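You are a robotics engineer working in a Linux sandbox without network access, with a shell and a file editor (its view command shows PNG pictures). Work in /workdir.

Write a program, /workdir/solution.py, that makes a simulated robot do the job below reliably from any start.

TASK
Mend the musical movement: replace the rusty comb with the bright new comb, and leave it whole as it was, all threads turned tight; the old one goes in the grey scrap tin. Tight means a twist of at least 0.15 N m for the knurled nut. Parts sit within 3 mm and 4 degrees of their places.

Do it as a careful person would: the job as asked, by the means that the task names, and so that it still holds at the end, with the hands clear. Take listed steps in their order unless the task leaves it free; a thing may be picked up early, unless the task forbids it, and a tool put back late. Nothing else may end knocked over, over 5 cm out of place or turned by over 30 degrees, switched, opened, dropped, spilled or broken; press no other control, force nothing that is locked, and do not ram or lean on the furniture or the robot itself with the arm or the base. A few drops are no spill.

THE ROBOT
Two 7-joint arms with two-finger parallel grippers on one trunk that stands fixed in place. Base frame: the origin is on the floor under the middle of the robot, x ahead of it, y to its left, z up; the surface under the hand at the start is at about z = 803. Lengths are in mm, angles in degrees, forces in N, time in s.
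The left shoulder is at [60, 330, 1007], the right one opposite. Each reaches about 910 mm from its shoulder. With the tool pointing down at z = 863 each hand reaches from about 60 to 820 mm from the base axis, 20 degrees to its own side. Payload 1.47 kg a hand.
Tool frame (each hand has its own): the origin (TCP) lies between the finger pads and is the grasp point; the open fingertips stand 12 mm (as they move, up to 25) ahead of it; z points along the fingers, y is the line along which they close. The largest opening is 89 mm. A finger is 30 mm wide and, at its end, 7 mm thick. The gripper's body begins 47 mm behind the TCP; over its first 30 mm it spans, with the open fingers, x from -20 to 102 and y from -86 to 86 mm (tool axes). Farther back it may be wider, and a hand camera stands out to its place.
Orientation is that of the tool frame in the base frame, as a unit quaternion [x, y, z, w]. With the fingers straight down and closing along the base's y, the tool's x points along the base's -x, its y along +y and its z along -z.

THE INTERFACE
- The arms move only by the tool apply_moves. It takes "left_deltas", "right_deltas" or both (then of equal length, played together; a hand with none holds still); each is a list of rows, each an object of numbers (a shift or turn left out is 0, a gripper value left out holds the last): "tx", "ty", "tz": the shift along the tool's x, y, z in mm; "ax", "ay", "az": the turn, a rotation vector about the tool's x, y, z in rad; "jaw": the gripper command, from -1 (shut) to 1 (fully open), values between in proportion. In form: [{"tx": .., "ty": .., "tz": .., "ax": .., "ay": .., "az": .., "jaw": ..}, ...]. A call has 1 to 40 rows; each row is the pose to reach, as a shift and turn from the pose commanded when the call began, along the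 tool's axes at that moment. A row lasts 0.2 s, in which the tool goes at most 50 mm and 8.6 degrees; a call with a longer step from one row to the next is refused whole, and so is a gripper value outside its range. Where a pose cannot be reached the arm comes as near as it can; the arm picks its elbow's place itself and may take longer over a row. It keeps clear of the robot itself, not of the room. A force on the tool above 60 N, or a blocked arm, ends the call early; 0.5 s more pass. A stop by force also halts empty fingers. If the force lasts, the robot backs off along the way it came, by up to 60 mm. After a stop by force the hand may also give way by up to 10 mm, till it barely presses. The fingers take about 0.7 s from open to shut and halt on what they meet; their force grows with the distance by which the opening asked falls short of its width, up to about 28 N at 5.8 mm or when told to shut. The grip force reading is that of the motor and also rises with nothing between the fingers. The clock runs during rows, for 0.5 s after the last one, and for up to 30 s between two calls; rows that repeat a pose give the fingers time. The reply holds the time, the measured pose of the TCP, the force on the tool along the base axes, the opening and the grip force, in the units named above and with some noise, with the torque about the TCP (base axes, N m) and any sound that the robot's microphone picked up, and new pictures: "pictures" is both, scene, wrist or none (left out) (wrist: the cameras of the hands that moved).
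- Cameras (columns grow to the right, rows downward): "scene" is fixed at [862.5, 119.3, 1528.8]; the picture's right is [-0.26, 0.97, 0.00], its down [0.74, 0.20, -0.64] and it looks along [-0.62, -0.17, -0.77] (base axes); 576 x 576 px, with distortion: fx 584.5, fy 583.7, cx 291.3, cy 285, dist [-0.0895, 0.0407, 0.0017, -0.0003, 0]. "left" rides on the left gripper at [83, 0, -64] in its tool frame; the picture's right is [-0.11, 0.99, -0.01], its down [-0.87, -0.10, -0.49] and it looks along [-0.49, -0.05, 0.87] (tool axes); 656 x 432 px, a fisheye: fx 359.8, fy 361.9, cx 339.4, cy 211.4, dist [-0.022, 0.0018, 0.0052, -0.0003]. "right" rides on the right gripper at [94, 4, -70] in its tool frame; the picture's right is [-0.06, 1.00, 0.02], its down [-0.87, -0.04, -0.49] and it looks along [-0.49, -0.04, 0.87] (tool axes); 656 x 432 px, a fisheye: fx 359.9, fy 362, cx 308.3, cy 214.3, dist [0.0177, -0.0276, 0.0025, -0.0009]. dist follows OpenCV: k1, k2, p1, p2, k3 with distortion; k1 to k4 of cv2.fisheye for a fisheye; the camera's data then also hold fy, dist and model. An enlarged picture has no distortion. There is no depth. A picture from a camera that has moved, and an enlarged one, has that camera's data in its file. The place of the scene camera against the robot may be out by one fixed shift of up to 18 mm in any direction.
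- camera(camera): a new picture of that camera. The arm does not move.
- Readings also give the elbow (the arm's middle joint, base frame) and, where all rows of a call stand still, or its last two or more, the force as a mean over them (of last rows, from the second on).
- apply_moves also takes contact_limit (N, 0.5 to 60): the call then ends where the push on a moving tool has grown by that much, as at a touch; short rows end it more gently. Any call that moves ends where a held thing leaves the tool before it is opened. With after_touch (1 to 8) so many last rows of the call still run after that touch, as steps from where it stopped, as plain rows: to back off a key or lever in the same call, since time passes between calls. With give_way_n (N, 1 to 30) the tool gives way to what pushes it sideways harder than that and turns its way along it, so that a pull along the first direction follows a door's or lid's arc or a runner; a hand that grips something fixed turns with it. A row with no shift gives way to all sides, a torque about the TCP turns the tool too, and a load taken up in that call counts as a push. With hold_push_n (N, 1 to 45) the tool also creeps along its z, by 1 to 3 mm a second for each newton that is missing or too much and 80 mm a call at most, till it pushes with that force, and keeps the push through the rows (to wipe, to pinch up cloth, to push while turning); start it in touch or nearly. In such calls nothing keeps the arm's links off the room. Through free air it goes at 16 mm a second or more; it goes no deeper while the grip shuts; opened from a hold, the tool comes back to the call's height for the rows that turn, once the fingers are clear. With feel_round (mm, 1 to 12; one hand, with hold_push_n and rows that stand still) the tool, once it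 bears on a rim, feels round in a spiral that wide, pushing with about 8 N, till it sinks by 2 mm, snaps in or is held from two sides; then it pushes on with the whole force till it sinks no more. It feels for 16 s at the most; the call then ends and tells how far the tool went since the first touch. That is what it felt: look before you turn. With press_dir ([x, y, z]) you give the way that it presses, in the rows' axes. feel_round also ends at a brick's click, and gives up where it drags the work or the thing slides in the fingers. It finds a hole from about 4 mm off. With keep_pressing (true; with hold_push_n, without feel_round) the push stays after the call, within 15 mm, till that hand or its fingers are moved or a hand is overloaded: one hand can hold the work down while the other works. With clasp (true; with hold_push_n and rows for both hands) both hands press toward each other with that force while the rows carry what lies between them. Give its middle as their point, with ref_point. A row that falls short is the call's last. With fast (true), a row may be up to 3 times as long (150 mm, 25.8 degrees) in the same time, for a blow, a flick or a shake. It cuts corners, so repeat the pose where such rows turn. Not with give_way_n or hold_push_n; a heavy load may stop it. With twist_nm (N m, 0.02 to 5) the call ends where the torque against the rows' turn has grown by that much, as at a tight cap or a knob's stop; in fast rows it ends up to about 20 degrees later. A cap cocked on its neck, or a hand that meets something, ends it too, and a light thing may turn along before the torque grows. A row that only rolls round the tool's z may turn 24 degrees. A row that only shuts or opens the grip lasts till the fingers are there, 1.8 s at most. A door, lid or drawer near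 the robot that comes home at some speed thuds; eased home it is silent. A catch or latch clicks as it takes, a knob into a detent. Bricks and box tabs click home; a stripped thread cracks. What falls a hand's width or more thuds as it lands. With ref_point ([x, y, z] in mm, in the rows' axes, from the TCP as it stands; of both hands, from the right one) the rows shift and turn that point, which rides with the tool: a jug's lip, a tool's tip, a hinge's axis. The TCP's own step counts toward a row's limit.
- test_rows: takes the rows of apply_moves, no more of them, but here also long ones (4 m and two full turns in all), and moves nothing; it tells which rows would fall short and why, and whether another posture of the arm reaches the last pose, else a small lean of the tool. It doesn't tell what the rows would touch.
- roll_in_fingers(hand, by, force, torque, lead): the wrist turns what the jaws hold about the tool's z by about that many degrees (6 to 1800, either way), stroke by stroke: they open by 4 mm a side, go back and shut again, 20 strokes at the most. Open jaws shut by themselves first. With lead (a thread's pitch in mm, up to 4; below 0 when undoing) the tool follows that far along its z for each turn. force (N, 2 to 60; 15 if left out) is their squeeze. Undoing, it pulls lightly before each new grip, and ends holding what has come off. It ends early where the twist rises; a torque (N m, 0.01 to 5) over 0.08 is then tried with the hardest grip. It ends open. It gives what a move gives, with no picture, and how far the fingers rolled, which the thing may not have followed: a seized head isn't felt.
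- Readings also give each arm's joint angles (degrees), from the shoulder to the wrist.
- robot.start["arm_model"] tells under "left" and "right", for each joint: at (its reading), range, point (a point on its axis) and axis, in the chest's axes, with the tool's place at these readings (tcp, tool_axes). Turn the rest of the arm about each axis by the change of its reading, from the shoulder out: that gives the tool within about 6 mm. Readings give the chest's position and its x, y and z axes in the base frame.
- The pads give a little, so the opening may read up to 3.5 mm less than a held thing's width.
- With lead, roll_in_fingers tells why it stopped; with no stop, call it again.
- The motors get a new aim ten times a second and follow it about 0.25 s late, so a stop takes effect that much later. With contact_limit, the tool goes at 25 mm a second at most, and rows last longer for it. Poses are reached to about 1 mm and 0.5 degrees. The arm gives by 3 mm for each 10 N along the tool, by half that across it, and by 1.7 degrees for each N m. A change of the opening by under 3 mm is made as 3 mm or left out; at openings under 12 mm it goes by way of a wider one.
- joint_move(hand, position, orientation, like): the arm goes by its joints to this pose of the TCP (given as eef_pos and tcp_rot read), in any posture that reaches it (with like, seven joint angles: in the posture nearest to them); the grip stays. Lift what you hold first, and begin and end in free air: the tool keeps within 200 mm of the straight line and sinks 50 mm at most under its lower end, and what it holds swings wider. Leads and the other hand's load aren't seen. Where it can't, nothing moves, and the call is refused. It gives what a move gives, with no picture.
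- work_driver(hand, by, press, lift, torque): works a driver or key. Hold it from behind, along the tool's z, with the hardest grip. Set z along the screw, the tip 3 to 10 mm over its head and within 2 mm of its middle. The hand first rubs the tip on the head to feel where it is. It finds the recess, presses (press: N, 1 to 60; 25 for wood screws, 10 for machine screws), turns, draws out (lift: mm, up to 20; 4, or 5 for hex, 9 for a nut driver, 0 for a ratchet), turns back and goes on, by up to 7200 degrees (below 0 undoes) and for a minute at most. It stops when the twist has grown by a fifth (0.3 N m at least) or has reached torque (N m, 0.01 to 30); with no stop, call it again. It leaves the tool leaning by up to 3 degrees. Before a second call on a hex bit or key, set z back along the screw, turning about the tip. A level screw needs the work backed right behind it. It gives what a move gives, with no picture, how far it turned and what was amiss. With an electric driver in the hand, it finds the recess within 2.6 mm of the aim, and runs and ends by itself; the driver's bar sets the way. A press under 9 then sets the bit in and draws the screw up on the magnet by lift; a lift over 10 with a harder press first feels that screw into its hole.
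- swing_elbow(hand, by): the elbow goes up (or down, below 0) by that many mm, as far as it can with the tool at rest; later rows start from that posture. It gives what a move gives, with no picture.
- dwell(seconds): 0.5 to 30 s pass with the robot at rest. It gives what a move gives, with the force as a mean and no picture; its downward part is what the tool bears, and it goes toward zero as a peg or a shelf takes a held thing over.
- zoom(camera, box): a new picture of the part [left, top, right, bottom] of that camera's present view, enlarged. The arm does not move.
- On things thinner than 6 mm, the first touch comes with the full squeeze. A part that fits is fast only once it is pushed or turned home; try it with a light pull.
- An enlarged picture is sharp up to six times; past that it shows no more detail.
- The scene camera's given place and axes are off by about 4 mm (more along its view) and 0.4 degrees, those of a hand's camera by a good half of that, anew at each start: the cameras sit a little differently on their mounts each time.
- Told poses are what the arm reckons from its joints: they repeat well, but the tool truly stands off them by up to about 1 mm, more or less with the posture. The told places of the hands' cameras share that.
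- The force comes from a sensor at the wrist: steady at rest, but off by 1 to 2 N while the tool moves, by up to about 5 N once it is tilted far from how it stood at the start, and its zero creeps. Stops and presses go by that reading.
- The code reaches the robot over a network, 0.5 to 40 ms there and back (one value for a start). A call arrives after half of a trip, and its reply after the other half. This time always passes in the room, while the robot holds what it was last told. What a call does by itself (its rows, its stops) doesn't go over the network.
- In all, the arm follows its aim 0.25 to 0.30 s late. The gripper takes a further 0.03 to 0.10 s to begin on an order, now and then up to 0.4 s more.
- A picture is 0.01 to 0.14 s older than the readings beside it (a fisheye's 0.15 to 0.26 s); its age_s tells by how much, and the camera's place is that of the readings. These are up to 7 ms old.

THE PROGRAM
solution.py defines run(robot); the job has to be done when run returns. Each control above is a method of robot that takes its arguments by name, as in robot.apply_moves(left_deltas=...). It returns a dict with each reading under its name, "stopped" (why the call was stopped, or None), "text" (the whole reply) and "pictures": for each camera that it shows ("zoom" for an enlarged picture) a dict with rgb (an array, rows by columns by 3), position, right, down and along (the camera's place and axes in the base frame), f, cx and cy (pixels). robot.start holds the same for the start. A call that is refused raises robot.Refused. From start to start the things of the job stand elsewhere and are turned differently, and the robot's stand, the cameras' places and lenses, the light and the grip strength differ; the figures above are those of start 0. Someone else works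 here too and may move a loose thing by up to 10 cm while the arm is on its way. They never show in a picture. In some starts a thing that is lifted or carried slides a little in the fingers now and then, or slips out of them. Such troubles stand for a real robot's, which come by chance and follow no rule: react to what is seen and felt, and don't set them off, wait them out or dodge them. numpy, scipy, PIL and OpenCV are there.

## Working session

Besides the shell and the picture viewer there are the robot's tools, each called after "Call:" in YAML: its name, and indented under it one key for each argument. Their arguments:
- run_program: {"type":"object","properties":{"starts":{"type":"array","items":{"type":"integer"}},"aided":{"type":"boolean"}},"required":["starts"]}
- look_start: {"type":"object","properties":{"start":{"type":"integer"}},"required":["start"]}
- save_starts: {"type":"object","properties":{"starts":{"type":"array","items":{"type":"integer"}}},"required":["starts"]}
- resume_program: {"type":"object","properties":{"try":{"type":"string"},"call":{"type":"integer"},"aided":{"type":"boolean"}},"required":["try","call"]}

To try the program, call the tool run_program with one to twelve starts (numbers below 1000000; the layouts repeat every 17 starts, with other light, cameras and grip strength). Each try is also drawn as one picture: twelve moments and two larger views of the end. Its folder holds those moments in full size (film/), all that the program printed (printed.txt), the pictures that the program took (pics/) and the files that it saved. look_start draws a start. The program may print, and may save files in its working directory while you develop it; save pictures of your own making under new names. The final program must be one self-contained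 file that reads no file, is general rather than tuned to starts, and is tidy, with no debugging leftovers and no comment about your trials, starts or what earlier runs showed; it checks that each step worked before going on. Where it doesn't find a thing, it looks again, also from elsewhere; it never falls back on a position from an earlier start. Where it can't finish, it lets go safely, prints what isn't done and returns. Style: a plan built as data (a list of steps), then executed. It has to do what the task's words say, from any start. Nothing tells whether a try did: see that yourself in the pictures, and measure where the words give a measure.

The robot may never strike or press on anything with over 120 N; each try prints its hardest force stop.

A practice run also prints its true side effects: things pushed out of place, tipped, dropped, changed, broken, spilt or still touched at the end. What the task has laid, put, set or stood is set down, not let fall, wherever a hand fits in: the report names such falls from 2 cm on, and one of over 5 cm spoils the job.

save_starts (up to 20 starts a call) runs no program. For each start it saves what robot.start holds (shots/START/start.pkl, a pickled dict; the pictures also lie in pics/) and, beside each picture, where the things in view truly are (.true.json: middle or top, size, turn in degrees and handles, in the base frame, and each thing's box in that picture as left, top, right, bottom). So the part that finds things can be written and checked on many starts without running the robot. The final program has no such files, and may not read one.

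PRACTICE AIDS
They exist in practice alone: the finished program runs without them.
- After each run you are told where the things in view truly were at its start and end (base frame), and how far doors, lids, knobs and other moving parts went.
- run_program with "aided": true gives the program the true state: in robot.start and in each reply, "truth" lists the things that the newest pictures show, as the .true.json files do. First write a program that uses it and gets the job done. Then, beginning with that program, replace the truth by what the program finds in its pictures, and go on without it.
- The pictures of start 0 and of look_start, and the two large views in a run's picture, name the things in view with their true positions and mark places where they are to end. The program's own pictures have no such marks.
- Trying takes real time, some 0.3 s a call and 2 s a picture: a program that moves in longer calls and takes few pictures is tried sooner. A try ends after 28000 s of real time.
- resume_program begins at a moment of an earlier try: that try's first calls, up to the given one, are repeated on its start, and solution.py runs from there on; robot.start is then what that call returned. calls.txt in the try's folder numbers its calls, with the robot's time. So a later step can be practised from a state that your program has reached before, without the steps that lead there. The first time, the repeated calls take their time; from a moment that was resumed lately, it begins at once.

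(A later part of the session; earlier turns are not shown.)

```bash
cd /workdir; cat dev/parts/40_things.py dev/parts/50_table.py dev/parts/60_bench.py dev/parts/70_reach.py
```

```text
# ------------------------------------------------------------------- things
# Each shape has its origin in its underside and its length along x. The parts of the
# movement share one scale, which is measured at the start.

STUD_X, STUD_Y, STUD_TOP = 26.65, -23.8, 68.0
COMB_SEAT, COMB_HEIGHT, BAR_HEIGHT, NUT_HEIGHT, COVER_SEAT = 39.0, 11.3, 7.6, 13.3, 21.8
BAR_SEAT, NUT_SEAT = COMB_SEAT + COMB_HEIGHT, COMB_SEAT + COMB_HEIGHT + BAR_HEIGHT
STEEL, BRASS, RUST = (-0.33, 1.0), (-9.0, -0.45), (-2.0, -0.1)     # ranges of log(blue / red)


@dataclass(eq=False)
class Shape:
    edges: np.ndarray       # what it is recognised by
    boxes: list             # the room that it takes
    paint: tuple            # points on it and the hue that they have
    period: float           # it looks the same when turned by this much
    grip: tuple = ()        # height of the fingertips, width between the pads, opening to come with
    clear: bool = False     # whether the first box can be seen through


def holes(z, radius):
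    return np.concatenate([circle(x, 0, z, radius, 14) for x in (-STUD_X, STUD_X)])


def comb_shape(hue):
    teeth = [segment([-39, 30.5, 3.5], [39, 30.5, 3.5])]
    teeth += [segment([x, 16, 3.5], [x, 29, 3.5], 2) for x in (-40.5, 40.5)]
    return Shape(np.concatenate([rectangle(-41.65, 41.65, -10.35, 10.35, COMB_HEIGHT, 3, 1),
                                 holes(COMB_HEIGHT, 3.0), *teeth]),
                 [box(-41.7, 41.7, -10.4, 10.4, 0, COMB_HEIGHT), box(-40.5, 40.5, 10, 30.5, 0, 3.5)],
                 (grid([-38, -18, -6, 6, 18, 38], [-4, 4], [COMB_HEIGHT]), hue), 360, (4.2, 20.7, 32))


NUT = Shape(np.concatenate([circle(0, 0, NUT_HEIGHT, 11.2, 36), circle(0, 0, NUT_HEIGHT, 2.63, 18)]),
            [box(-10, 10, -10, 10, 0, NUT_HEIGHT)], (grid([-5, 5], [-5, 5], [NUT_HEIGHT]), BRASS), 0, (3.0, 22.5, 34))
BAR = Shape(np.concatenate([rectangle(-37.9, 37.9, -7.6, 7.6, BAR_HEIGHT, 3, 1), holes(BAR_HEIGHT, 3.0)]),
            [box(-38, 38, -7.6, 7.6, 0, BAR_HEIGHT)],
            (grid([-12, 0, 12], [-3, 3], [BAR_HEIGHT]), BRASS), 180, (1.0, 15.2, 27))
COVER = Shape(np.concatenate([rectangle(-79.5 - w, 79.5 + w, -46.5 - w, 46.5 + w, z, 10, 4)
                              for w in (-0.7, 0.7) for z in (1.7, 60.0)] + [circle(0, 0, 75.0, 9.9, 24)]),
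              [box(-80, 80, -47, 47, 0, 61), box(-9, 9, -9, 9, 61, 76)],
              (grid([-4, 4], [-4, 4], [76]), BRASS), 180, (64.0, 18.6, 38), clear=True)
MOVEMENT = Shape(np.concatenate([rectangle(-75.8, 75.8, -42.6, 42.6, 25.3, 4, 2),
                                 rectangle(-92.9, 92.9, -58.7, 58.7, 20.0, 8, 5)]),
                 [box(-93, 93, -59, 59, 0, 20), box(-76, 76, -43, 43, 20, 25.3), box(-38, 38, -32, -16, 25, COMB_SEAT),
                  box(-52, 52, 6, 29, 25, 54), box(-70, -52, 3, 32, 25, 57), box(60, 70, 16, 30, 25, 55),
                  *(box(x - 2, x + 2, STUD_Y - 2, STUD_Y + 2, COMB_SEAT, STUD_TOP) for x in (-STUD_X, STUD_X))],
                 (grid([-66, 66], [-34, -20, -6], [25.3]), BRASS), 360)
TIN = Shape(rectangle(-66.5, 66.5, -48.3, 48.3, 20, 4, 8), [box(-68, 68, -50, 50, 0, 21)],
            (grid([-52, 0, 52], [-36, 36], [12]), STEEL), 180)


class Thing:
    """A thing on the table, on its seat in the movement or in a hand."""

    def __init__(self, name, shape, seat=None):
        self.name, self.shape, self.seat_point = name, shape, seat
        self.scale, self.carrier, self.local = np.ones(3), None, None

    @property
    def pose(self):
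        return self.carrier.pose @ self.local if self.carrier else self.local

    @property
    def seat(self):
        return Pose(np.multiply(self.seat_point, self.scale))

    @property
    def edges(self):
        return self.shape.edges * self.scale

    @property
    def width(self):
        return self.shape.grip[1] * self.scale[1]

    @property
    def limits(self):
        corners = np.concatenate(self.shape.boxes) * self.scale
        return np.array([corners.min(0), corners.max(0)])

    def rest_at(self, pose, carrier=None):
        self.carrier, self.local = carrier, carrier.pose.inverse() @ pose if carrier else pose

    def solids(self, pose=None, opaque=False):
        return [(pose or self.pose, b * self.scale) for b in self.shape.boxes[int(opaque and self.shape.clear):]]

    def corners(self, pose=None):
        return np.concatenate([frame(grid(*b.T)) for frame, b in self.solids(pose)])

    def hue(self, view, pose):
        points = pose(self.shape.paint[0] * self.scale)
        colours = view.colours(points[None])[0][view.sees(points)] + 0.02
        return np.median(np.log(colours[:, 2] / colours[:, 0])) if len(colours) else np.nan

    def has_its_hue(self, view, pose):
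        low, high = self.shape.paint[1]
        return low < self.hue(view, pose) < high


# -------------------------------------------------------------------- table

def disc(radius):
    return np.hypot(*np.ogrid[-radius:radius + 1, -radius:radius + 1]) <= radius + 0.3


def middle_value(layers):
    """The median over layers that have gaps; infinite where fewer than two tell."""
    count = np.isfinite(layers).sum(0)
    middle = np.take_along_axis(np.sort(layers, 0), count[None] // 2, 0)[0]
    return np.where(count >= 2, middle, np.inf)


def outside(points, frame, limits):
    """How far points lie outside a level box, as seen from above."""
    local = frame.inverse()(points)[..., :2]
    return np.linalg.norm(local - np.clip(local, limits[0, :2], limits[1, :2]), axis=-1)


class Table:
    """A map of the table top: where it is bare, and how tall the strange things on it may be."""

    CELL, CORNER, CELLS = 3.0, np.array([120.0, -720.0]), (330, 480)
    SLIM, BULKY = 40.0, 128.0

    def __init__(self, views, z, things):
        self.z = z
        axes = [self.CORNER[k] + self.CELL * np.arange(self.CELLS[k]) for k in (0, 1)]
        self.points = grid(*axes, [z]).reshape(*self.CELLS, 3)
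        gap = np.min([outside(self.points, *solid) for thing in things for solid in thing.solids()[:2]], 0)
        strangeness = middle_value([self.strangeness(view, (gap > 15) & (gap < 40)) for view in views])
        plain = ndimage.binary_opening(strangeness < 1, disc(2))
        labels = ndimage.label(plain)[0]
        sizes = np.bincount(labels.ravel())
        joined = plain & np.isin(labels, labels[gap < 22]) & (sizes[labels] > 150)
        self.inland = self.distance_from_rim(joined | (gap == 0))
        known = np.isfinite(strangeness) & (self.inland > 9)
        doubtful = known & ~plain & (gap > 20)
        strange = ndimage.binary_dilation(doubtful & (strangeness > 1.7), iterations=12, mask=doubtful)
        self.bare = known & ~strange & (ndimage.binary_dilation(joined, disc(4)) | (gap <= 20))
        bulky = ndimage.distance_transform_edt(strange) * self.CELL > 27
        self.heights = np.maximum(self.SLIM * strange, self.BULKY * ndimage.binary_dilation(bulky, disc(7), 2))

    def strangeness(self, view, border):
        """How unlike the bare top each cell looks in one view; 1 is the limit."""
        seen = ndimage.binary_erosion(view.sees(self.points[::3, ::3])).repeat(3, 0).repeat(3, 1)
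        if (seen & border).sum() < 300:
            return np.full(self.CELLS, np.nan)
        colours = np.log(view.colours(self.points, 1.0) + 0.1)
        colours -= np.median(colours[seen & border], 0)
        light = colours.mean(-1)
        hue = np.linalg.norm(colours - light[..., None], axis=-1)
        slope = np.linalg.norm(np.dstack([cv2.Sobel(colours, -1, *order) / 8 for order in ((0, 1), (1, 0))]), axis=-1)
        return np.where(seen, np.max([hue / 0.17, abs(light - 0.1) / 0.6, slope / 0.085], 0), np.nan)

    def distance_from_rim(self, top):
        """The table ends where its known top has a long straight border."""
        hull = cv2.approxPolyDP(cv2.convexHull(self.points[top][:, :2].astype(np.float32)), 8, True)[:, 0]
        beside, middle = ndimage.binary_dilation(top, disc(4)), self.points[top].mean(0)[:2]
        inland = np.full(self.CELLS, 1000.0)
        for a, b in zip(hull, np.roll(hull, 1, 0)):
            if np.linalg.norm(b - a) > 100 and self.at(beside, np.linspace(a, b, 40)).mean() > 0.55:
                normal = unit(b - a)[::-1] * [1, -1]
                inland = np.minimum(inland, (self.points[..., :2] - a) @ normal * np.sign((middle - a) @ normal))
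        return inland

    def at(self, layer, points):
        cells = np.clip(np.round((points[..., :2] - self.CORNER) / self.CELL), 0, np.subtract(self.CELLS, 1)).astype(int)
        return layer[cells[..., 0], cells[..., 1]]

    def relief(self, things, margin):
        """The height of all that stands on the table, each thing widened by the margin."""
        relief = (self.z + self.heights).astype(np.float32)
        for frame, limits in (solid for thing in things for solid in thing.solids()):
            corners = frame(grid(*(limits + np.outer([-margin, margin], [1, 1, 0])).T))
            outline = cv2.convexHull(np.round((corners[:, 1::-1] - self.CORNER[::-1]) / self.CELL).astype(np.int32))
            relief = np.maximum(relief, cv2.fillConvexPoly(np.zeros_like(relief), outline, corners[:, 2].max()))
        return relief

    def clearance(self, relief, points):
        return np.min(points[:, 2] - self.at(relief, points))

    def shun(self, point):
        self.bare &= np.linalg.norm((self.points - point)[..., :2], axis=-1) > 30


# ---------------------------------------------------------- what lies where

ROUGH_TABLE_HEIGHT = 803.0
GOOD_FIT = 0.55
# How far a guess may be off: x, y, z, three turns, size and width.
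LYING = (2, 2, 0.3, 0.1, 0.1, 2, 0.002, 0)
SEATED = (0.3, 0.3, 0.3, 0.1, 0.1, 0.3, 0.002, 0)
THREADED = (0.2, 0.2, 2, 0.1, 0.1, 0, 0, 0)
HELD = (2, 0.6, 1, 1, 3, 1, 0, 0)
UNMEASURED = (3, 3, 0.2, 0, 0, 2, 0.02, 0)
TIN_UNMEASURED = (5, 5, 8, 0, 0, 3, 0.03, 0.03)


class Bench:
    """The things of the job, kept up to date from pictures."""

    def __init__(self):
        self.movement, self.tin = Thing("movement", MOVEMENT), Thing("scrap tin", TIN)
        self.parts = {part.name: part for part in (
            Thing("cover", COVER, (0, 0, COVER_SEAT)),
            Thing("first nut", NUT, (STUD_X, STUD_Y, NUT_SEAT)),
            Thing("second nut", NUT, (-STUD_X, STUD_Y, NUT_SEAT)),
            Thing("clamp bar", BAR, (0, STUD_Y, BAR_SEAT)),
            Thing("rusty comb", comb_shape(RUST), (0, STUD_Y, COMB_SEAT)),
            Thing("new comb", comb_shape(STEEL), (0, STUD_Y, COMB_SEAT)))}
        for part in self.parts.values():
            if part.name != "new comb":
                part.carrier, part.local = self.movement, part.seat
        self.table = None

    @property
    def things(self):
        return [t for t in (self.movement, self.tin, *self.parts.values())
                if t.local and (t.carrier is not self.movement or self.movement.local)]

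    def carried_by(self, thing):
        return [part for part in self.parts.values() if part.carrier is thing]

    def relief(self, margin, without=None):
        return self.table.relief([t for t in self.things if t is not without and not isinstance(t.carrier, Arm)], margin)

    def lay_table_at(self, z):
        self.table.z = z
        for thing in self.things:
            if not thing.carrier:
                thing.rest_at(thing.pose.at_height(z))

    def resize(self, scale):
        self.movement.scale = np.ones(3) * scale
        for part in self.parts.values():
            part.scale = self.movement.scale
            if part.carrier is self.movement:
                part.local = part.seat

    def outline(self, thing):
        """The level edges of a thing, in its frame; the movement is seen together with its parts."""
        parts = self.carried_by(thing) if thing is self.movement else []
        return np.concatenate([thing.edges] + [part.local(part.edges[::2]) for part in parts])

    def stud_edges(self, eye):
        """The comb's block and the sides of the studs, as seen from a point in the movement's frame."""
        edges = [rectangle(-37.9, 37.9, STUD_Y - 8.1, STUD_Y + 8.1, COMB_SEAT, 4, 1)]
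        for x in (-STUD_X, STUD_X):
            foot = np.array([x, STUD_Y, COMB_SEAT + 2])
            side = 2.35 * unit(np.cross(UP, eye - foot))
            if np.linalg.norm((eye - foot)[:2]) > 40:
                edges += [segment(foot + s, foot + s + 24 * UP, 2) for s in (side, -side)]
        return np.concatenate(edges) * self.movement.scale

    def fit(self, views, thing, guess, spread, reaches=(1.6, 1.0, 0.6, 0.6)):
        """How well the thing fits near a guess, with its pose and the change of its size."""
        family = [thing, *self.carried_by(thing)]
        solids = thing.solids(guess, True) + [s for part in family[1:] for s in part.solids(guess @ part.local, True)]
        solids += [s for other in self.things if other not in (*family, self.tin) for s in other.solids(opaque=True)]
        edges = self.outline(thing)
        if thing is self.movement:
            edges = np.concatenate([edges, self.stud_edges(guess.inverse()(views[0].pose.p))])
        pivot = Pose(UP * (thing.shape.grip[0] + 6 if thing.shape.grip else 0))

        def posed(values):
            return guess @ pivot @ nudge(values) @ pivot.inverse(), 1 + values[6] + values[7] * np.array([0, 1, 0])

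        def sights(values):
            pose, growth = posed(values)
            return [(view, pose(edges * growth), solids) for view in views]

        values, share = fit_edges(sights, spread, reaches)
        return (share, *posed(values))

    def candidates(self, view, thing, guess, radius, turns, cell, count):
        """Likely poses of a thing within a radius and a turn of the guess, with their scores."""
        edges = self.outline(thing)
        step = np.degrees(1.6 * cell / np.abs(edges[..., 0]).max())
        turns = min(turns, thing.shape.period / 2)
        yaws = np.linspace(-turns, turns, 2 * int(np.ceil(turns / step)) + 1)
        matches = match_edges(view, edges[::1 + len(edges) // 150], guess, radius, yaws, cell, 4 * count)
        others = [t for t in self.things if t is not thing and not t.carrier and t.shape.period == thing.shape.period]
        return [(score, pose) for score, pose in matches if thing.has_its_hue(view, pose)
                and all(pose.distance_to(other.pose) > 14 for other in others)][:count]

    def recognise(self, view, thing, guesses=None, radius=12.0, turns=10.0, spread=LYING):
        """Looks for a thing in a view; where it is found, its pose is brought up to date."""
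        cell = 2.0 if thing is self.tin else max(0.5 if thing.shape is NUT else 0.8, radius / 120)
        reaches = (3, 2, 1.5) if thing is self.tin else (1.6, 1.0, 0.6, 0.6)
        found = [c for guess in guesses or [thing.pose] for c in self.candidates(view, thing, guess, radius, turns, cell, 4)]
        fits = [self.fit([view], thing, pose, spread, reaches) for score, pose in sorted(found, key=first)[-4:]
                if score > 0.75 * max(found, key=first)[0]]
        share, pose, _ = max(fits, key=first, default=(0, None, None))
        if share > GOOD_FIT:
            thing.rest_at(pose, thing.carrier)
        return share > GOOD_FIT

    def recognise_held(self, view, thing):
        """Finds how a thing sits in the fingers, where it may have slid and swung."""
        hinge = thing.carrier.pose @ Pose([0, 0, 18])
        swung = [hinge @ nudge([0, 0, 0, 0, angle, 0]) @ hinge.inverse() @ thing.pose for angle in range(-36, 37, 6)]
        return (self.recognise(view, thing, None, 6, 3, HELD) or self.recognise(view, thing, swung, 14, 6, HELD))

    def recognise_seated(self, view, part):
        """Whether a part is seen on its seat in the movement."""
        seat = self.movement.pose @ part.seat
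        if part.shape is NUT:
            share, pose, _ = max((self.fit([view], part, seat.shifted(UP * z), THREADED) for z in (0, 2, 4, 6)), key=first)
            seat = seat.at_height(pose.p[2])
        else:
            share, pose, _ = self.fit([view], part, seat, LYING if part.shape is COVER else SEATED)
            seat = level([*pose.p[:2], seat.p[2]], pose.yaw) if part.shape is COVER else seat
        there = share > GOOD_FIT and part.has_its_hue(view, pose)
        if there:
            part.rest_at(seat, self.movement)
        return there

    def discover(self, views, thing, z):
        """Takes the likeliest pose of a thing in views from high up; tells whether there is one."""
        cell = float(np.clip(thing.limits[1, 0] / 30, 1.2, 2.5))
        found = [c for view in views for c in self.candidates(view, thing, Pose([*view.pose.p[:2], z]), 230, 180, cell, 2)]
        score, pose = max(found, key=first, default=(0, None))
        if score > 0.25:
            thing.rest_at(pose)
        return score > 0.25

    def triangulate(self, views, thing):
        """Fits a thing in several views; tells the height at which it lies."""
        spread = TIN_UNMEASURED if thing is self.tin else (*TIN_UNMEASURED[:7], 0)
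        _, pose, growth = self.fit(views, thing, thing.pose, spread, (7, 5, 3, 2, 1.5))
        thing.rest_at(pose)
        thing.scale = thing.scale * growth
        return pose.p[2]

    def measure_movement(self, view):
        """Finds the movement's size and pose in a close view; tells whether it is there."""
        trials = []
        for scale in np.arange(0.92, 1.11, 0.02):
            self.resize(scale)
            trials += [(*c, scale) for c in self.candidates(view, self.movement, self.movement.pose, 20, 8, 1.2, 1)]
        _, guess, scale = max(trials, key=first, default=(0, self.movement.pose, 1.0))
        self.resize(scale)
        share, pose, growth = self.fit([view], self.movement, guess, UNMEASURED)
        self.resize(scale * growth if share > GOOD_FIT else 1.0)
        self.movement.rest_at(pose)
        return share > GOOD_FIT

    # Goals are lists of an orientation, the points where it may be had, and their costs.

    def free_spots(self, thing):
        """Where a thing can stand on the bare table, with room for the fingers."""
        table = self.table
        room = ndimage.distance_transform_edt(self.relief(0, thing) < table.z + 1) * table.CELL
        firm = np.where(table.bare, table.inland, 0)
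        away = np.linalg.norm(table.points - self.movement.pose([0, STUD_Y, 0]), axis=-1)
        near = ((room > 15) & (firm > 15) & (away < 380))[::2, ::2]
        points, away = table.points[::2, ::2][near] * [1, 1, 0] + UP * table.z, away[::2, ::2][near]
        sole, span = lattice(thing.limits * [1, 1, 0], 13), thing.shape.grip[2] / 2 + 12
        with_fingers = np.concatenate([sole, lattice(box(-14, 14, -span, span, 0, 0), 13)])
        goals = []
        for yaw in self.movement.pose.yaw + np.arange(0, 360, 12):
            R = turn("z", yaw)
            gap = table.at(room, points[:, None] + with_fingers @ R.T).min(1) - 6 * thing.shape.clear
            rim = table.at(firm, points[:, None] + sole @ R.T).min(1)
            costs = 0.4 * away + 6 * np.maximum(0, 22 - gap) + 6 * np.maximum(0, 40 - rim)
            good = (gap > 5) & (rim > 10)
            goals.append((R, points[good], costs[good]))
        return goals

    def seats(self, part):
        seat = self.movement.pose @ part.seat
        yaws = range(0, 360, 15) if part.shape is NUT else [0]
        return [(seat.R @ turn("z", yaw), seat.p[None], np.zeros(1)) for yaw in yaws]

    def spots_in_tin(self, comb):
        """Where a comb can be put on the tin's floor: flat or, to reach farther, edge first."""
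        goals, inner = [], self.tin.limits[1, :2] - 6
        middles = grid(np.arange(-36, 37, 4), np.arange(-24, 25, 4), [3])
        for yaw, toward, tilt in np.concatenate([grid(range(0, 360, 15), [0], [0]),
                                                 grid(range(0, 360, 15), range(0, 360, 45), [8, 16])]):
            R = turn("z", toward) @ turn("x", tilt) @ turn("z", yaw - toward)
            corners = comb.corners(Pose(R=R))
            low, high = corners.min(0), corners.max(0)
            gap = (inner - np.abs(middles[:, :2]) - (high - low)[:2] / 2).min(1)
            points = self.tin.pose(middles - [*(low + high)[:2] / 2, low[2]])
            goals.append((self.tin.pose.R @ R, points[gap > 7], 8 * (20 - gap[gap > 7]) + 15 * tilt - 10 * low[2]))
        return goals


# ------------------------------------------------------ choosing how to grip

def hand_points(opening, fingers=True):
    points = np.concatenate([lattice(limits, 13) for limits in hand_boxes(opening)])
    return points[(points[:, 2] > -135) & (fingers | (points[:, 2] < -35))]


def grips(thing, leaning):
    """Tool poses, in a thing's frame, that grip it, each with its cost."""
    round_grip = thing.shape is NUT or thing.shape is COVER
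    leans = (0, 15, 30, 42, 50) if thing.shape is COVER else (0, 15, -15, 30, -30) if leaning else (0,)
    options = []
    for yaw, lean in grid(np.arange(0, 360, 20 if round_grip else 180), leans):
        tool, low_side = downward([0, 0, 0], yaw, lean), -15 if lean >= 0 else 15
        low_corner = [low_side * max(0, 1 - abs(lean) / 35), 0, thing.shape.grip[0] * thing.scale[2]]
        shift = turn("z", yaw) @ low_corner - tool([low_side, 0, tips_ahead(thing.width)])
        options.append((abs(lean) * (2 if thing.shape is COVER else 30), tool.shifted(shift)))
    return options


def effort(arm, pose):
    """How awkward tool poses of one orientation are for an arm; infinite where it cannot work in them."""
    outward = unit((pose.p - arm.shoulder) * [1, 1, 0])
    roll = np.abs(wrap(pose.spin()[0] - heading(outward.T)))
    stretch = arm.stretch(pose.shifted(UP * 30))
    leans_back = outward @ pose.R[:, 2] < 0.6 * np.linalg.norm(pose.R[:2, 2]) - 0.3 * (pose.tilt < 11)
    cost = 0.2 * roll + 3 * np.maximum(0, stretch - 600) + 2 * np.maximum(0, 300 - pose.p[..., 0]) + 300 * leans_back
    return np.where((stretch > FULL_STRETCH) | (roll > FULL_ROLL), np.inf, cost)


def choose(bench, thing, arms, grip_options, goals):
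    """The best arm, grip and goal for moving a thing, or None."""
    relief, hand = bench.relief(8, thing), hand_points(thing.shape.grip[2], fingers=False)

    def crowding(tool):
        lack = 4 - bench.table.clearance(relief, tool(hand))
        return 300 + 5 * lack if lack > 0 else 0

    options = []
    for arm in arms:
        for cost, grip in grip_options:
            if thing.local and thing.carrier is not arm:
                cost = cost + effort(arm, thing.pose @ grip) + crowding(thing.pose @ grip)
            for R, points, costs in goals if np.isfinite(cost) else []:
                totals = cost + costs + effort(arm, Pose(points, R) @ grip)
                options += [(totals[i], arm, grip, Pose(points[i], R)) for i in np.argsort(totals)[:40:4]
                            if np.isfinite(totals[i])]
    best = (np.inf,)
    for cost, arm, grip, goal in sorted(options, key=first):
        if cost < best[0]:
            best = min(best, (cost + crowding(goal @ grip), arm, grip, goal), key=first)
    return best[1:] or None
```

```bash
cd /workdir; cat dev/head.py dev/parts/30_camera.py; cat dev/guard.py dev/hooks.py dev/build.sh
```

```text
from dataclasses import dataclass

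import cv2
import numpy as np
from scipy import ndimage
from scipy.spatial.transform import Rotation


# ----------------------------------------------------------------- pictures

class View:
    """A picture with the place and the lens of its camera."""

    def __init__(self, picture, shift=(0, 0, 0), hand=()):
        self.picture, self.rgb, self.hand = picture, picture["rgb"], list(hand)
        axes = np.transpose([picture[k] for k in ("right", "down", "along")])
        self.pose = Pose(np.add(picture["position"], shift), Rotation.from_matrix(axes).as_matrix())
        self.size = np.array(self.rgb.shape[1::-1])
        self.shade = cv2.GaussianBlur(self.rgb.astype(np.float32), (0, 0), 0.8) / float(np.median(self.rgb) + 5)

    def project(self, points):
        """The pixels of these points, and which of them lie in the picture."""
        lens = self.picture
        local = self.pose.inverse()(points)
        flat = local[..., :2] / np.maximum(local[..., 2:], 1e-3)
        r = np.linalg.norm(flat, axis=-1, keepdims=True) + 1e-9
        inside, k = local[..., 2] > 5, lens.get("dist")
        if lens.get("model") == "fisheye":
            t = np.arctan(r)
            flat = flat * t / r * np.polyval([*k[3::-1], 1], t * t)
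            inside &= t[..., 0] < 1.0
        elif k is not None:
            x, y, s = flat[..., :1], flat[..., 1:], r * r
            skew = np.concatenate([2 * k[2] * x * y + k[3] * (s + 2 * x * x),
                                   2 * k[3] * x * y + k[2] * (s + 2 * y * y)], -1)
            flat = flat * np.polyval([k[4], k[1], k[0], 1], s) + skew
            inside &= r[..., 0] < 1.0
        pixels = flat * [lens["f"], lens.get("fy", lens["f"])] + [lens["cx"], lens["cy"]]
        return np.clip(pixels, -1e4, 1e4), inside & np.all((pixels >= 2) & (pixels <= self.size - 3), -1)

    def sees(self, points, solids=()):
        """Which points lie in the picture, hidden neither by the hand nor by these boxes."""
        seen = self.project(points)[1]
        for frame, box in [*self.hand, *solids]:
            eye = frame.inverse()(self.pose.p)
            ray = frame.inverse()(points) - eye + 1e-9
            a, b = (box[0] - eye) / ray, (box[1] - eye) / ray
            enters, leaves = np.minimum(a, b).max(-1), np.maximum(a, b).min(-1)
            seen &= ~((enters < leaves) & (enters > 0) & ((1 - enters) * np.linalg.norm(ray, axis=-1) > 2.5))
        return seen

    def pixel_size(self, point):
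        return np.linalg.norm(point - self.pose.p) / self.picture["f"]

    def colours(self, points, blur=0.0):
        """The colours at a table of points, as shares of the picture's brightness."""
        image = cv2.GaussianBlur(self.shade, (0, 0), blur) if blur > 0.5 else self.shade
        pixels = self.project(points)[0].astype(np.float32)
        return cv2.remap(image, pixels, None, cv2.INTER_LINEAR, borderMode=cv2.BORDER_REPLICATE)

    def edges_near(self, edges, reach):
        """For each piece of edge: the spot of the picture's edge beside it, its normal and its clearness."""
        ends = self.project(edges)[0]
        normal = unit(ends[:, 1] - ends[:, 0])[:, ::-1] * [1, -1]
        steps = np.arange(-np.ceil(reach) - 1.5, np.ceil(reach) + 1.6, 0.5)
        profile = 0
        for share in (-0.7, 0, 0.7):
            middle = ends.mean(1) + share * (ends[:, 1] - ends[:, 0])
            probes = (middle[:, None] + steps[:, None] * normal[:, None]).astype(np.float32)
            profile = profile + cv2.remap(self.shade, probes, None, cv2.INTER_CUBIC,
                                          borderMode=cv2.BORDER_REPLICATE) / 3
        slope = np.linalg.norm((profile[:, 2:] - profile[:, :-2]) / (profile.mean(1, keepdims=True) + 0.25), axis=-1)
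        before, here, after, steps = slope[:, :-2], slope[:, 1:-1], slope[:, 2:], steps[2:-2]
        peaks = here * ((here >= before) & (here > after))
        best = np.arange(len(edges)), np.argmax(np.sqrt(peaks) * np.exp(-0.5 * (steps / reach) ** 2), 1)
        fine = 0.25 * (after[best] - before[best]) / np.maximum(2 * here[best] - before[best] - after[best], 1e-6)
        spots = ends.mean(1) + (steps[best[1]] + np.clip(fine, -0.5, 0.5))[:, None] * normal
        return spots, normal, peaks[best] ** 2 / (peaks[best] ** 2 + 0.05 ** 2)


def fit_edges(sights, spread, reaches=(1.6, 1.0, 0.6, 0.6)):
    """Finds the values with which a model's edges lie on those of the pictures.

    sights(values) lists a view, edges and the boxes that may hide them; spread tells how
    far from zero each value may well be. Gives the values and the share of edges that fit.
    """
    spread = np.array(spread, float)
    values = np.zeros(len(spread))
    for reach in reaches:
        targets = []
        for index, (view, edges, solids) in enumerate(sights(values * spread)):
            seen = view.sees(edges.mean(1), solids)
            if seen.sum() >= 0.2 * len(edges):
                size = view.pixel_size(edges.mean((0, 1)))
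                targets.append((index, seen, max(0.7, 0.25 / size),
                                *view.edges_near(edges[seen], max(reach / size, 2 * reach, 1.5))))
        if not targets:
            return values * spread, 0.0

        def misses(trial):
            now = sights(trial * spread)
            return np.concatenate([np.sum((now[i][0].project(now[i][1][seen].mean(1))[0] - spots) * normal, 1) / slack
                                   for i, seen, slack, spots, normal, _ in targets])

        clear, miss = np.concatenate([t[-1] for t in targets]), misses(values)
        slopes = np.transpose([(misses(values + 0.02 * d) - miss) / 0.02 for d in np.eye(len(values))])
        change = np.zeros(len(values))
        for width in (6, 3, 2, 1, 1):
            weighted = slopes.T * clear / (1 + ((miss + slopes @ change) / (1.5 * width)) ** 2) ** 2
            change = -np.linalg.solve(weighted @ slopes + 4 * np.eye(len(values)), weighted @ miss + 4 * values)
        values = values + change
    return values * spread, float(np.mean(clear * np.exp(-0.25 * misses(values) ** 2)))


def match_edges(view, edges, guess, radius, yaws, cell, count=1):
    """The best shifts and turns, in the plane of the guess, for edges that lie in level layers."""
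    steps = int(radius / cell) + 1
    margin = int(np.linalg.norm(edges[..., :2], axis=-1).max() / cell) + 2
    axis = np.arange(-steps - margin, steps + margin + 1) * cell
    heights, layer_of = np.unique(edges[:, 0, 2].round(2), return_inverse=True)
    ways, layers = np.arange(16) * 2 * np.pi / 16, []
    for z in heights:
        points = guess(grid(axis, axis, [z])).reshape(len(axis), len(axis), 3)
        flat = np.log(view.colours(points, 0.5 * cell / view.pixel_size(guess.p)) + 0.25)
        gx, gy = (cv2.Sobel(flat, -1, *order) / 8 for order in ((0, 1), (1, 0)))
        weight = (view.sees(points) / ((gx * gx + gy * gy).sum(-1) + 0.06 ** 2)).astype(np.float32)
        c, s = (cv2.GaussianBlur(g.sum(-1) * weight, (0, 0), 0.7) for g in (gy * gy - gx * gx, -2 * gx * gy))
        layers.append([c * float(np.cos(way)) + s * float(np.sin(way)) for way in ways])
    side = 2 * steps + 1
    best, best_yaw = np.full((side, side), -np.inf), np.zeros((side, side))
    for yaw in yaws:
        turned = edges @ turn("z", yaw).T
        cells = np.round(turned.mean(1)[:, :2] / cell).astype(int) + margin
        bins = np.round(heading((turned[:, 1] - turned[:, 0]).T) / 180 * len(ways)).astype(int) % len(ways)
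        total = np.zeros((side, side), np.float32)
        for (i, j), layer, way in zip(cells, layer_of, bins):
            total += layers[layer][way][i:i + side, j:j + side]
        best_yaw[total > best] = yaw
        best = np.maximum(best, total)
    tops = sorted(np.argwhere(best == ndimage.maximum_filter(best, 5)).tolist(), key=lambda ij: -best[tuple(ij)])
    return [(best[i, j] / len(edges), guess @ level([(i - steps) * cell, (j - steps) * cell, 0], best_yaw[i, j]))
            for i, j in tops[:count]]


def segment(a, b, pitch=3.0):
    """Short pieces of edge from a to b."""
    a, b = np.array(a, float), np.array(b, float)
    count = max(1, round(np.linalg.norm(b - a) / pitch))
    middles = a + (b - a) * (np.arange(count)[:, None] + 0.5) / count
    return np.stack([middles - 0.25 * unit(b - a), middles + 0.25 * unit(b - a)], 1)


def rectangle(x0, x1, y0, y1, z, pitch=3.0, corner=0.0):
    return np.concatenate([segment([x0 + corner, y, z], [x1 - corner, y, z], pitch) for y in (y0, y1)]
                          + [segment([x, y0 + corner, z], [x, y1 - corner, z], pitch * 0.6) for x in (x0, x1)])


def circle(x, y, z, radius, count):
    angles = np.arange(count)[:, None] * 2 * np.pi / count + np.array([-0.25, 0.25]) / radius
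    return np.stack([x + radius * np.cos(angles), y + radius * np.sin(angles), z + 0 * angles], -1)


def box(x0, x1, y0, y1, z0, z1):
    return np.sort([[x0, y0, z0], [x1, y1, z1]], 0).astype(float)


def lattice(limits, pitch):
    """Points that fill a box."""
    return grid(*(np.linspace(a, b, int(np.ceil((b - a) / pitch)) + 1) for a, b in limits.T))


import time as _time, pickle as _pickle, os as _os
class Guard:
    """development watchdog and recorder"""
    def __init__(s, robot, calls=250, secs=900):
        s._r = robot; s._n = 0; s._calls = calls; s._t0 = _time.time(); s._secs = secs
        s.start = robot.start; s.Refused = robot.Refused; s.tag = ''; s.state = None; s._last = robot.start
        _os.makedirs('rec', exist_ok=True); s._log = open('moves.txt', 'w'); s._save(robot.start)
    def _save(s, rep):
        if rep.get('pictures'):
            pics = {c: dict(p, rgb=cv2.imencode('.png', p['rgb'])[1]) for c, p in rep['pictures'].items()}
            _pickle.dump(dict(pictures=pics, truth=rep.get('truth'), tag=s.tag, state=s.state, last={k: v for k, v in s._last.items() if k not in ('pictures', 'truth', 'text')}), open(f'rec/{s._n:03d}.pkl', 'wb'))
    def __getattr__(s, name):
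        f = getattr(s._r, name)
        def call(**kw):
            s._n += 1
            if s._n > s._calls or _time.time() - s._t0 > s._secs: raise SystemError('watchdog')
            rep = f(**kw)
            if 'left_eef_pos' in rep: s._last = rep
            for h in ('left', 'right'):
                if h + '_deltas' in kw:
                    print(s._n, h, 't', rep['time'], 'real', round(_time.time() - s._t0), 'rows', len(kw[h + '_deltas']), {k: v for k, v in kw.items() if 'deltas' not in k}, 'p', rep[h+'_eef_pos'], 'F', rep[h+'_contact_force'], 'M', rep[h+'_moment'], 'open', rep[h+'_opening'], 'J', rep[h+'_joint angles'], rep['stopped'] or '', {k: v for k, v in rep.items() if 'sound' in k or 'hear' in k} or '', file=s._log, flush=True)
            s._save(rep)
            return rep
        return call


# ======== development hooks
def _log(*a): print(_G._n if _G else 0, *a, file=_LOG, flush=True)
_G = None; _LOG = None; _TRUTH = {}
def _fmt(p): return f"({p.p[0]:.1f} {p.p[1]:.1f} {p.p[2]:.1f} y{p.yaw:.1f} t{p.tilt:.1f})"
def _wrap(cls, name, after):
    f = getattr(cls, name)
    def g(*a, **k):
        r = f(*a, **k); after(r, *a, **k); return r
    setattr(cls, name, g)
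def _after_fit(r, b, views, thing, guess, spread, *a):
    d = guess.inverse() @ r[1]; _FITS.append(f"{r[0]:.2f}")
_FITS = []
def _after_rec(r, b, view, thing, *a, **k):
    extra = ''
    if isinstance(thing.carrier, Arm): extra = 'inhand ' + _fmt(thing.local)
    elif thing.carrier: extra = 'local ' + _fmt(thing.seat.inverse() @ thing.local)
    _log('  see', thing.name, r, ' '.join(_FITS), _fmt(thing.pose), f'hue {thing.hue(view, thing.pose):.2f}', extra); _FITS.clear()
_wrap(Bench, 'fit', _after_fit); _wrap(Bench, 'recognise', _after_rec); _wrap(Bench, 'recognise_seated', _after_rec)
_wrap(Bench, 'discover', lambda r, b, v, t, z: _log('  discover', t.name, r, _fmt(t.pose) if r else ''))
_wrap(Bench, 'measure_movement', lambda r, b, v: (_log('  measure', r, _FITS, b.movement.scale[0], _fmt(b.movement.pose)), _FITS.clear()))
_wrap(Arm, 'calibrate', lambda r, a, *x: _log('  lens', a.side, a.lens_error.round(2)))
_wrap(Mender, 'lower', lambda r, m, a, g: _log('  lower', a.held.name, round(r, 1), _fmt(g)))
_wrap(Mender, 'close_on', lambda r, m, a, t, tool: _log('  grip', t.name, a.side, a.opening, f'w {t.width:.1f} roll {a.roll(tool):.0f} tilt {tool.tilt:.0f} stretch {a.stretch(tool):.0f} dz {a.pose.p[2]-tool.p[2]:.1f}'))
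_look = Arm.look
def _look2(self, points=None):
    b = _M.bench
    _G.state = dict(side=self.side, lens_error=self.lens_error, z=b.table.z if b.table else None,
        things={t.name: (t.local.p, t.local.R, t.scale, getattr(t.carrier, 'name', None) or getattr(t.carrier, 'side', None)) for t in b.things})
    return _look(self, points)
Arm.look = _look2
_carry_out = carry_out
def carry_out(robot, mender, title, *a):
    global _M
    _M = mender; robot.tag = title; _log('STEP', title, 't', robot._last['time'], 'real', round(_time.time() - robot._t0), 'cpu', round(_time.process_time()))
    print('#', title, file=robot._log)
    if title == 'measure the movement':
        t = mender.bench.table; _pickle.dump(dict(bare=t.bare, inland=t.inland.astype('f2'), heights=t.heights.astype('u1')), open('table.pkl', 'wb'))
    return _carry_out(robot, mender, title, *a)
_Trouble_init = Trouble.__init__
def _tinit(self, *a): _Trouble_init(self, *a); _log('TROUBLE', *a)
Trouble.__init__ = _tinit
_run = run
def run(robot):
    global _G, _LOG
    _LOG = open('log.txt', 'w'); _G = Guard(robot, CALLS, SECS)
    _run(_G)
    _log('END t', _G._last['time'], 'real', round(_time.time() - _G._t0), 'cpu', round(_time.process_time()))
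CALLS, SECS = 1100, 4000
#!/bin/sh
cd /workdir
if [ "$1" = final ]; then cat dev/head.py dev/parts/*.py > solution.py
else cat dev/head.py dev/parts/*.py dev/guard.py dev/hooks.py > solution.py; [ -n "$1" ] && printf '%s\n' "$1" >> solution.py; fi
python3 -c "import solution" && python3 -m pyflakes solution.py 2>/dev/null; wc -l solution.py
```

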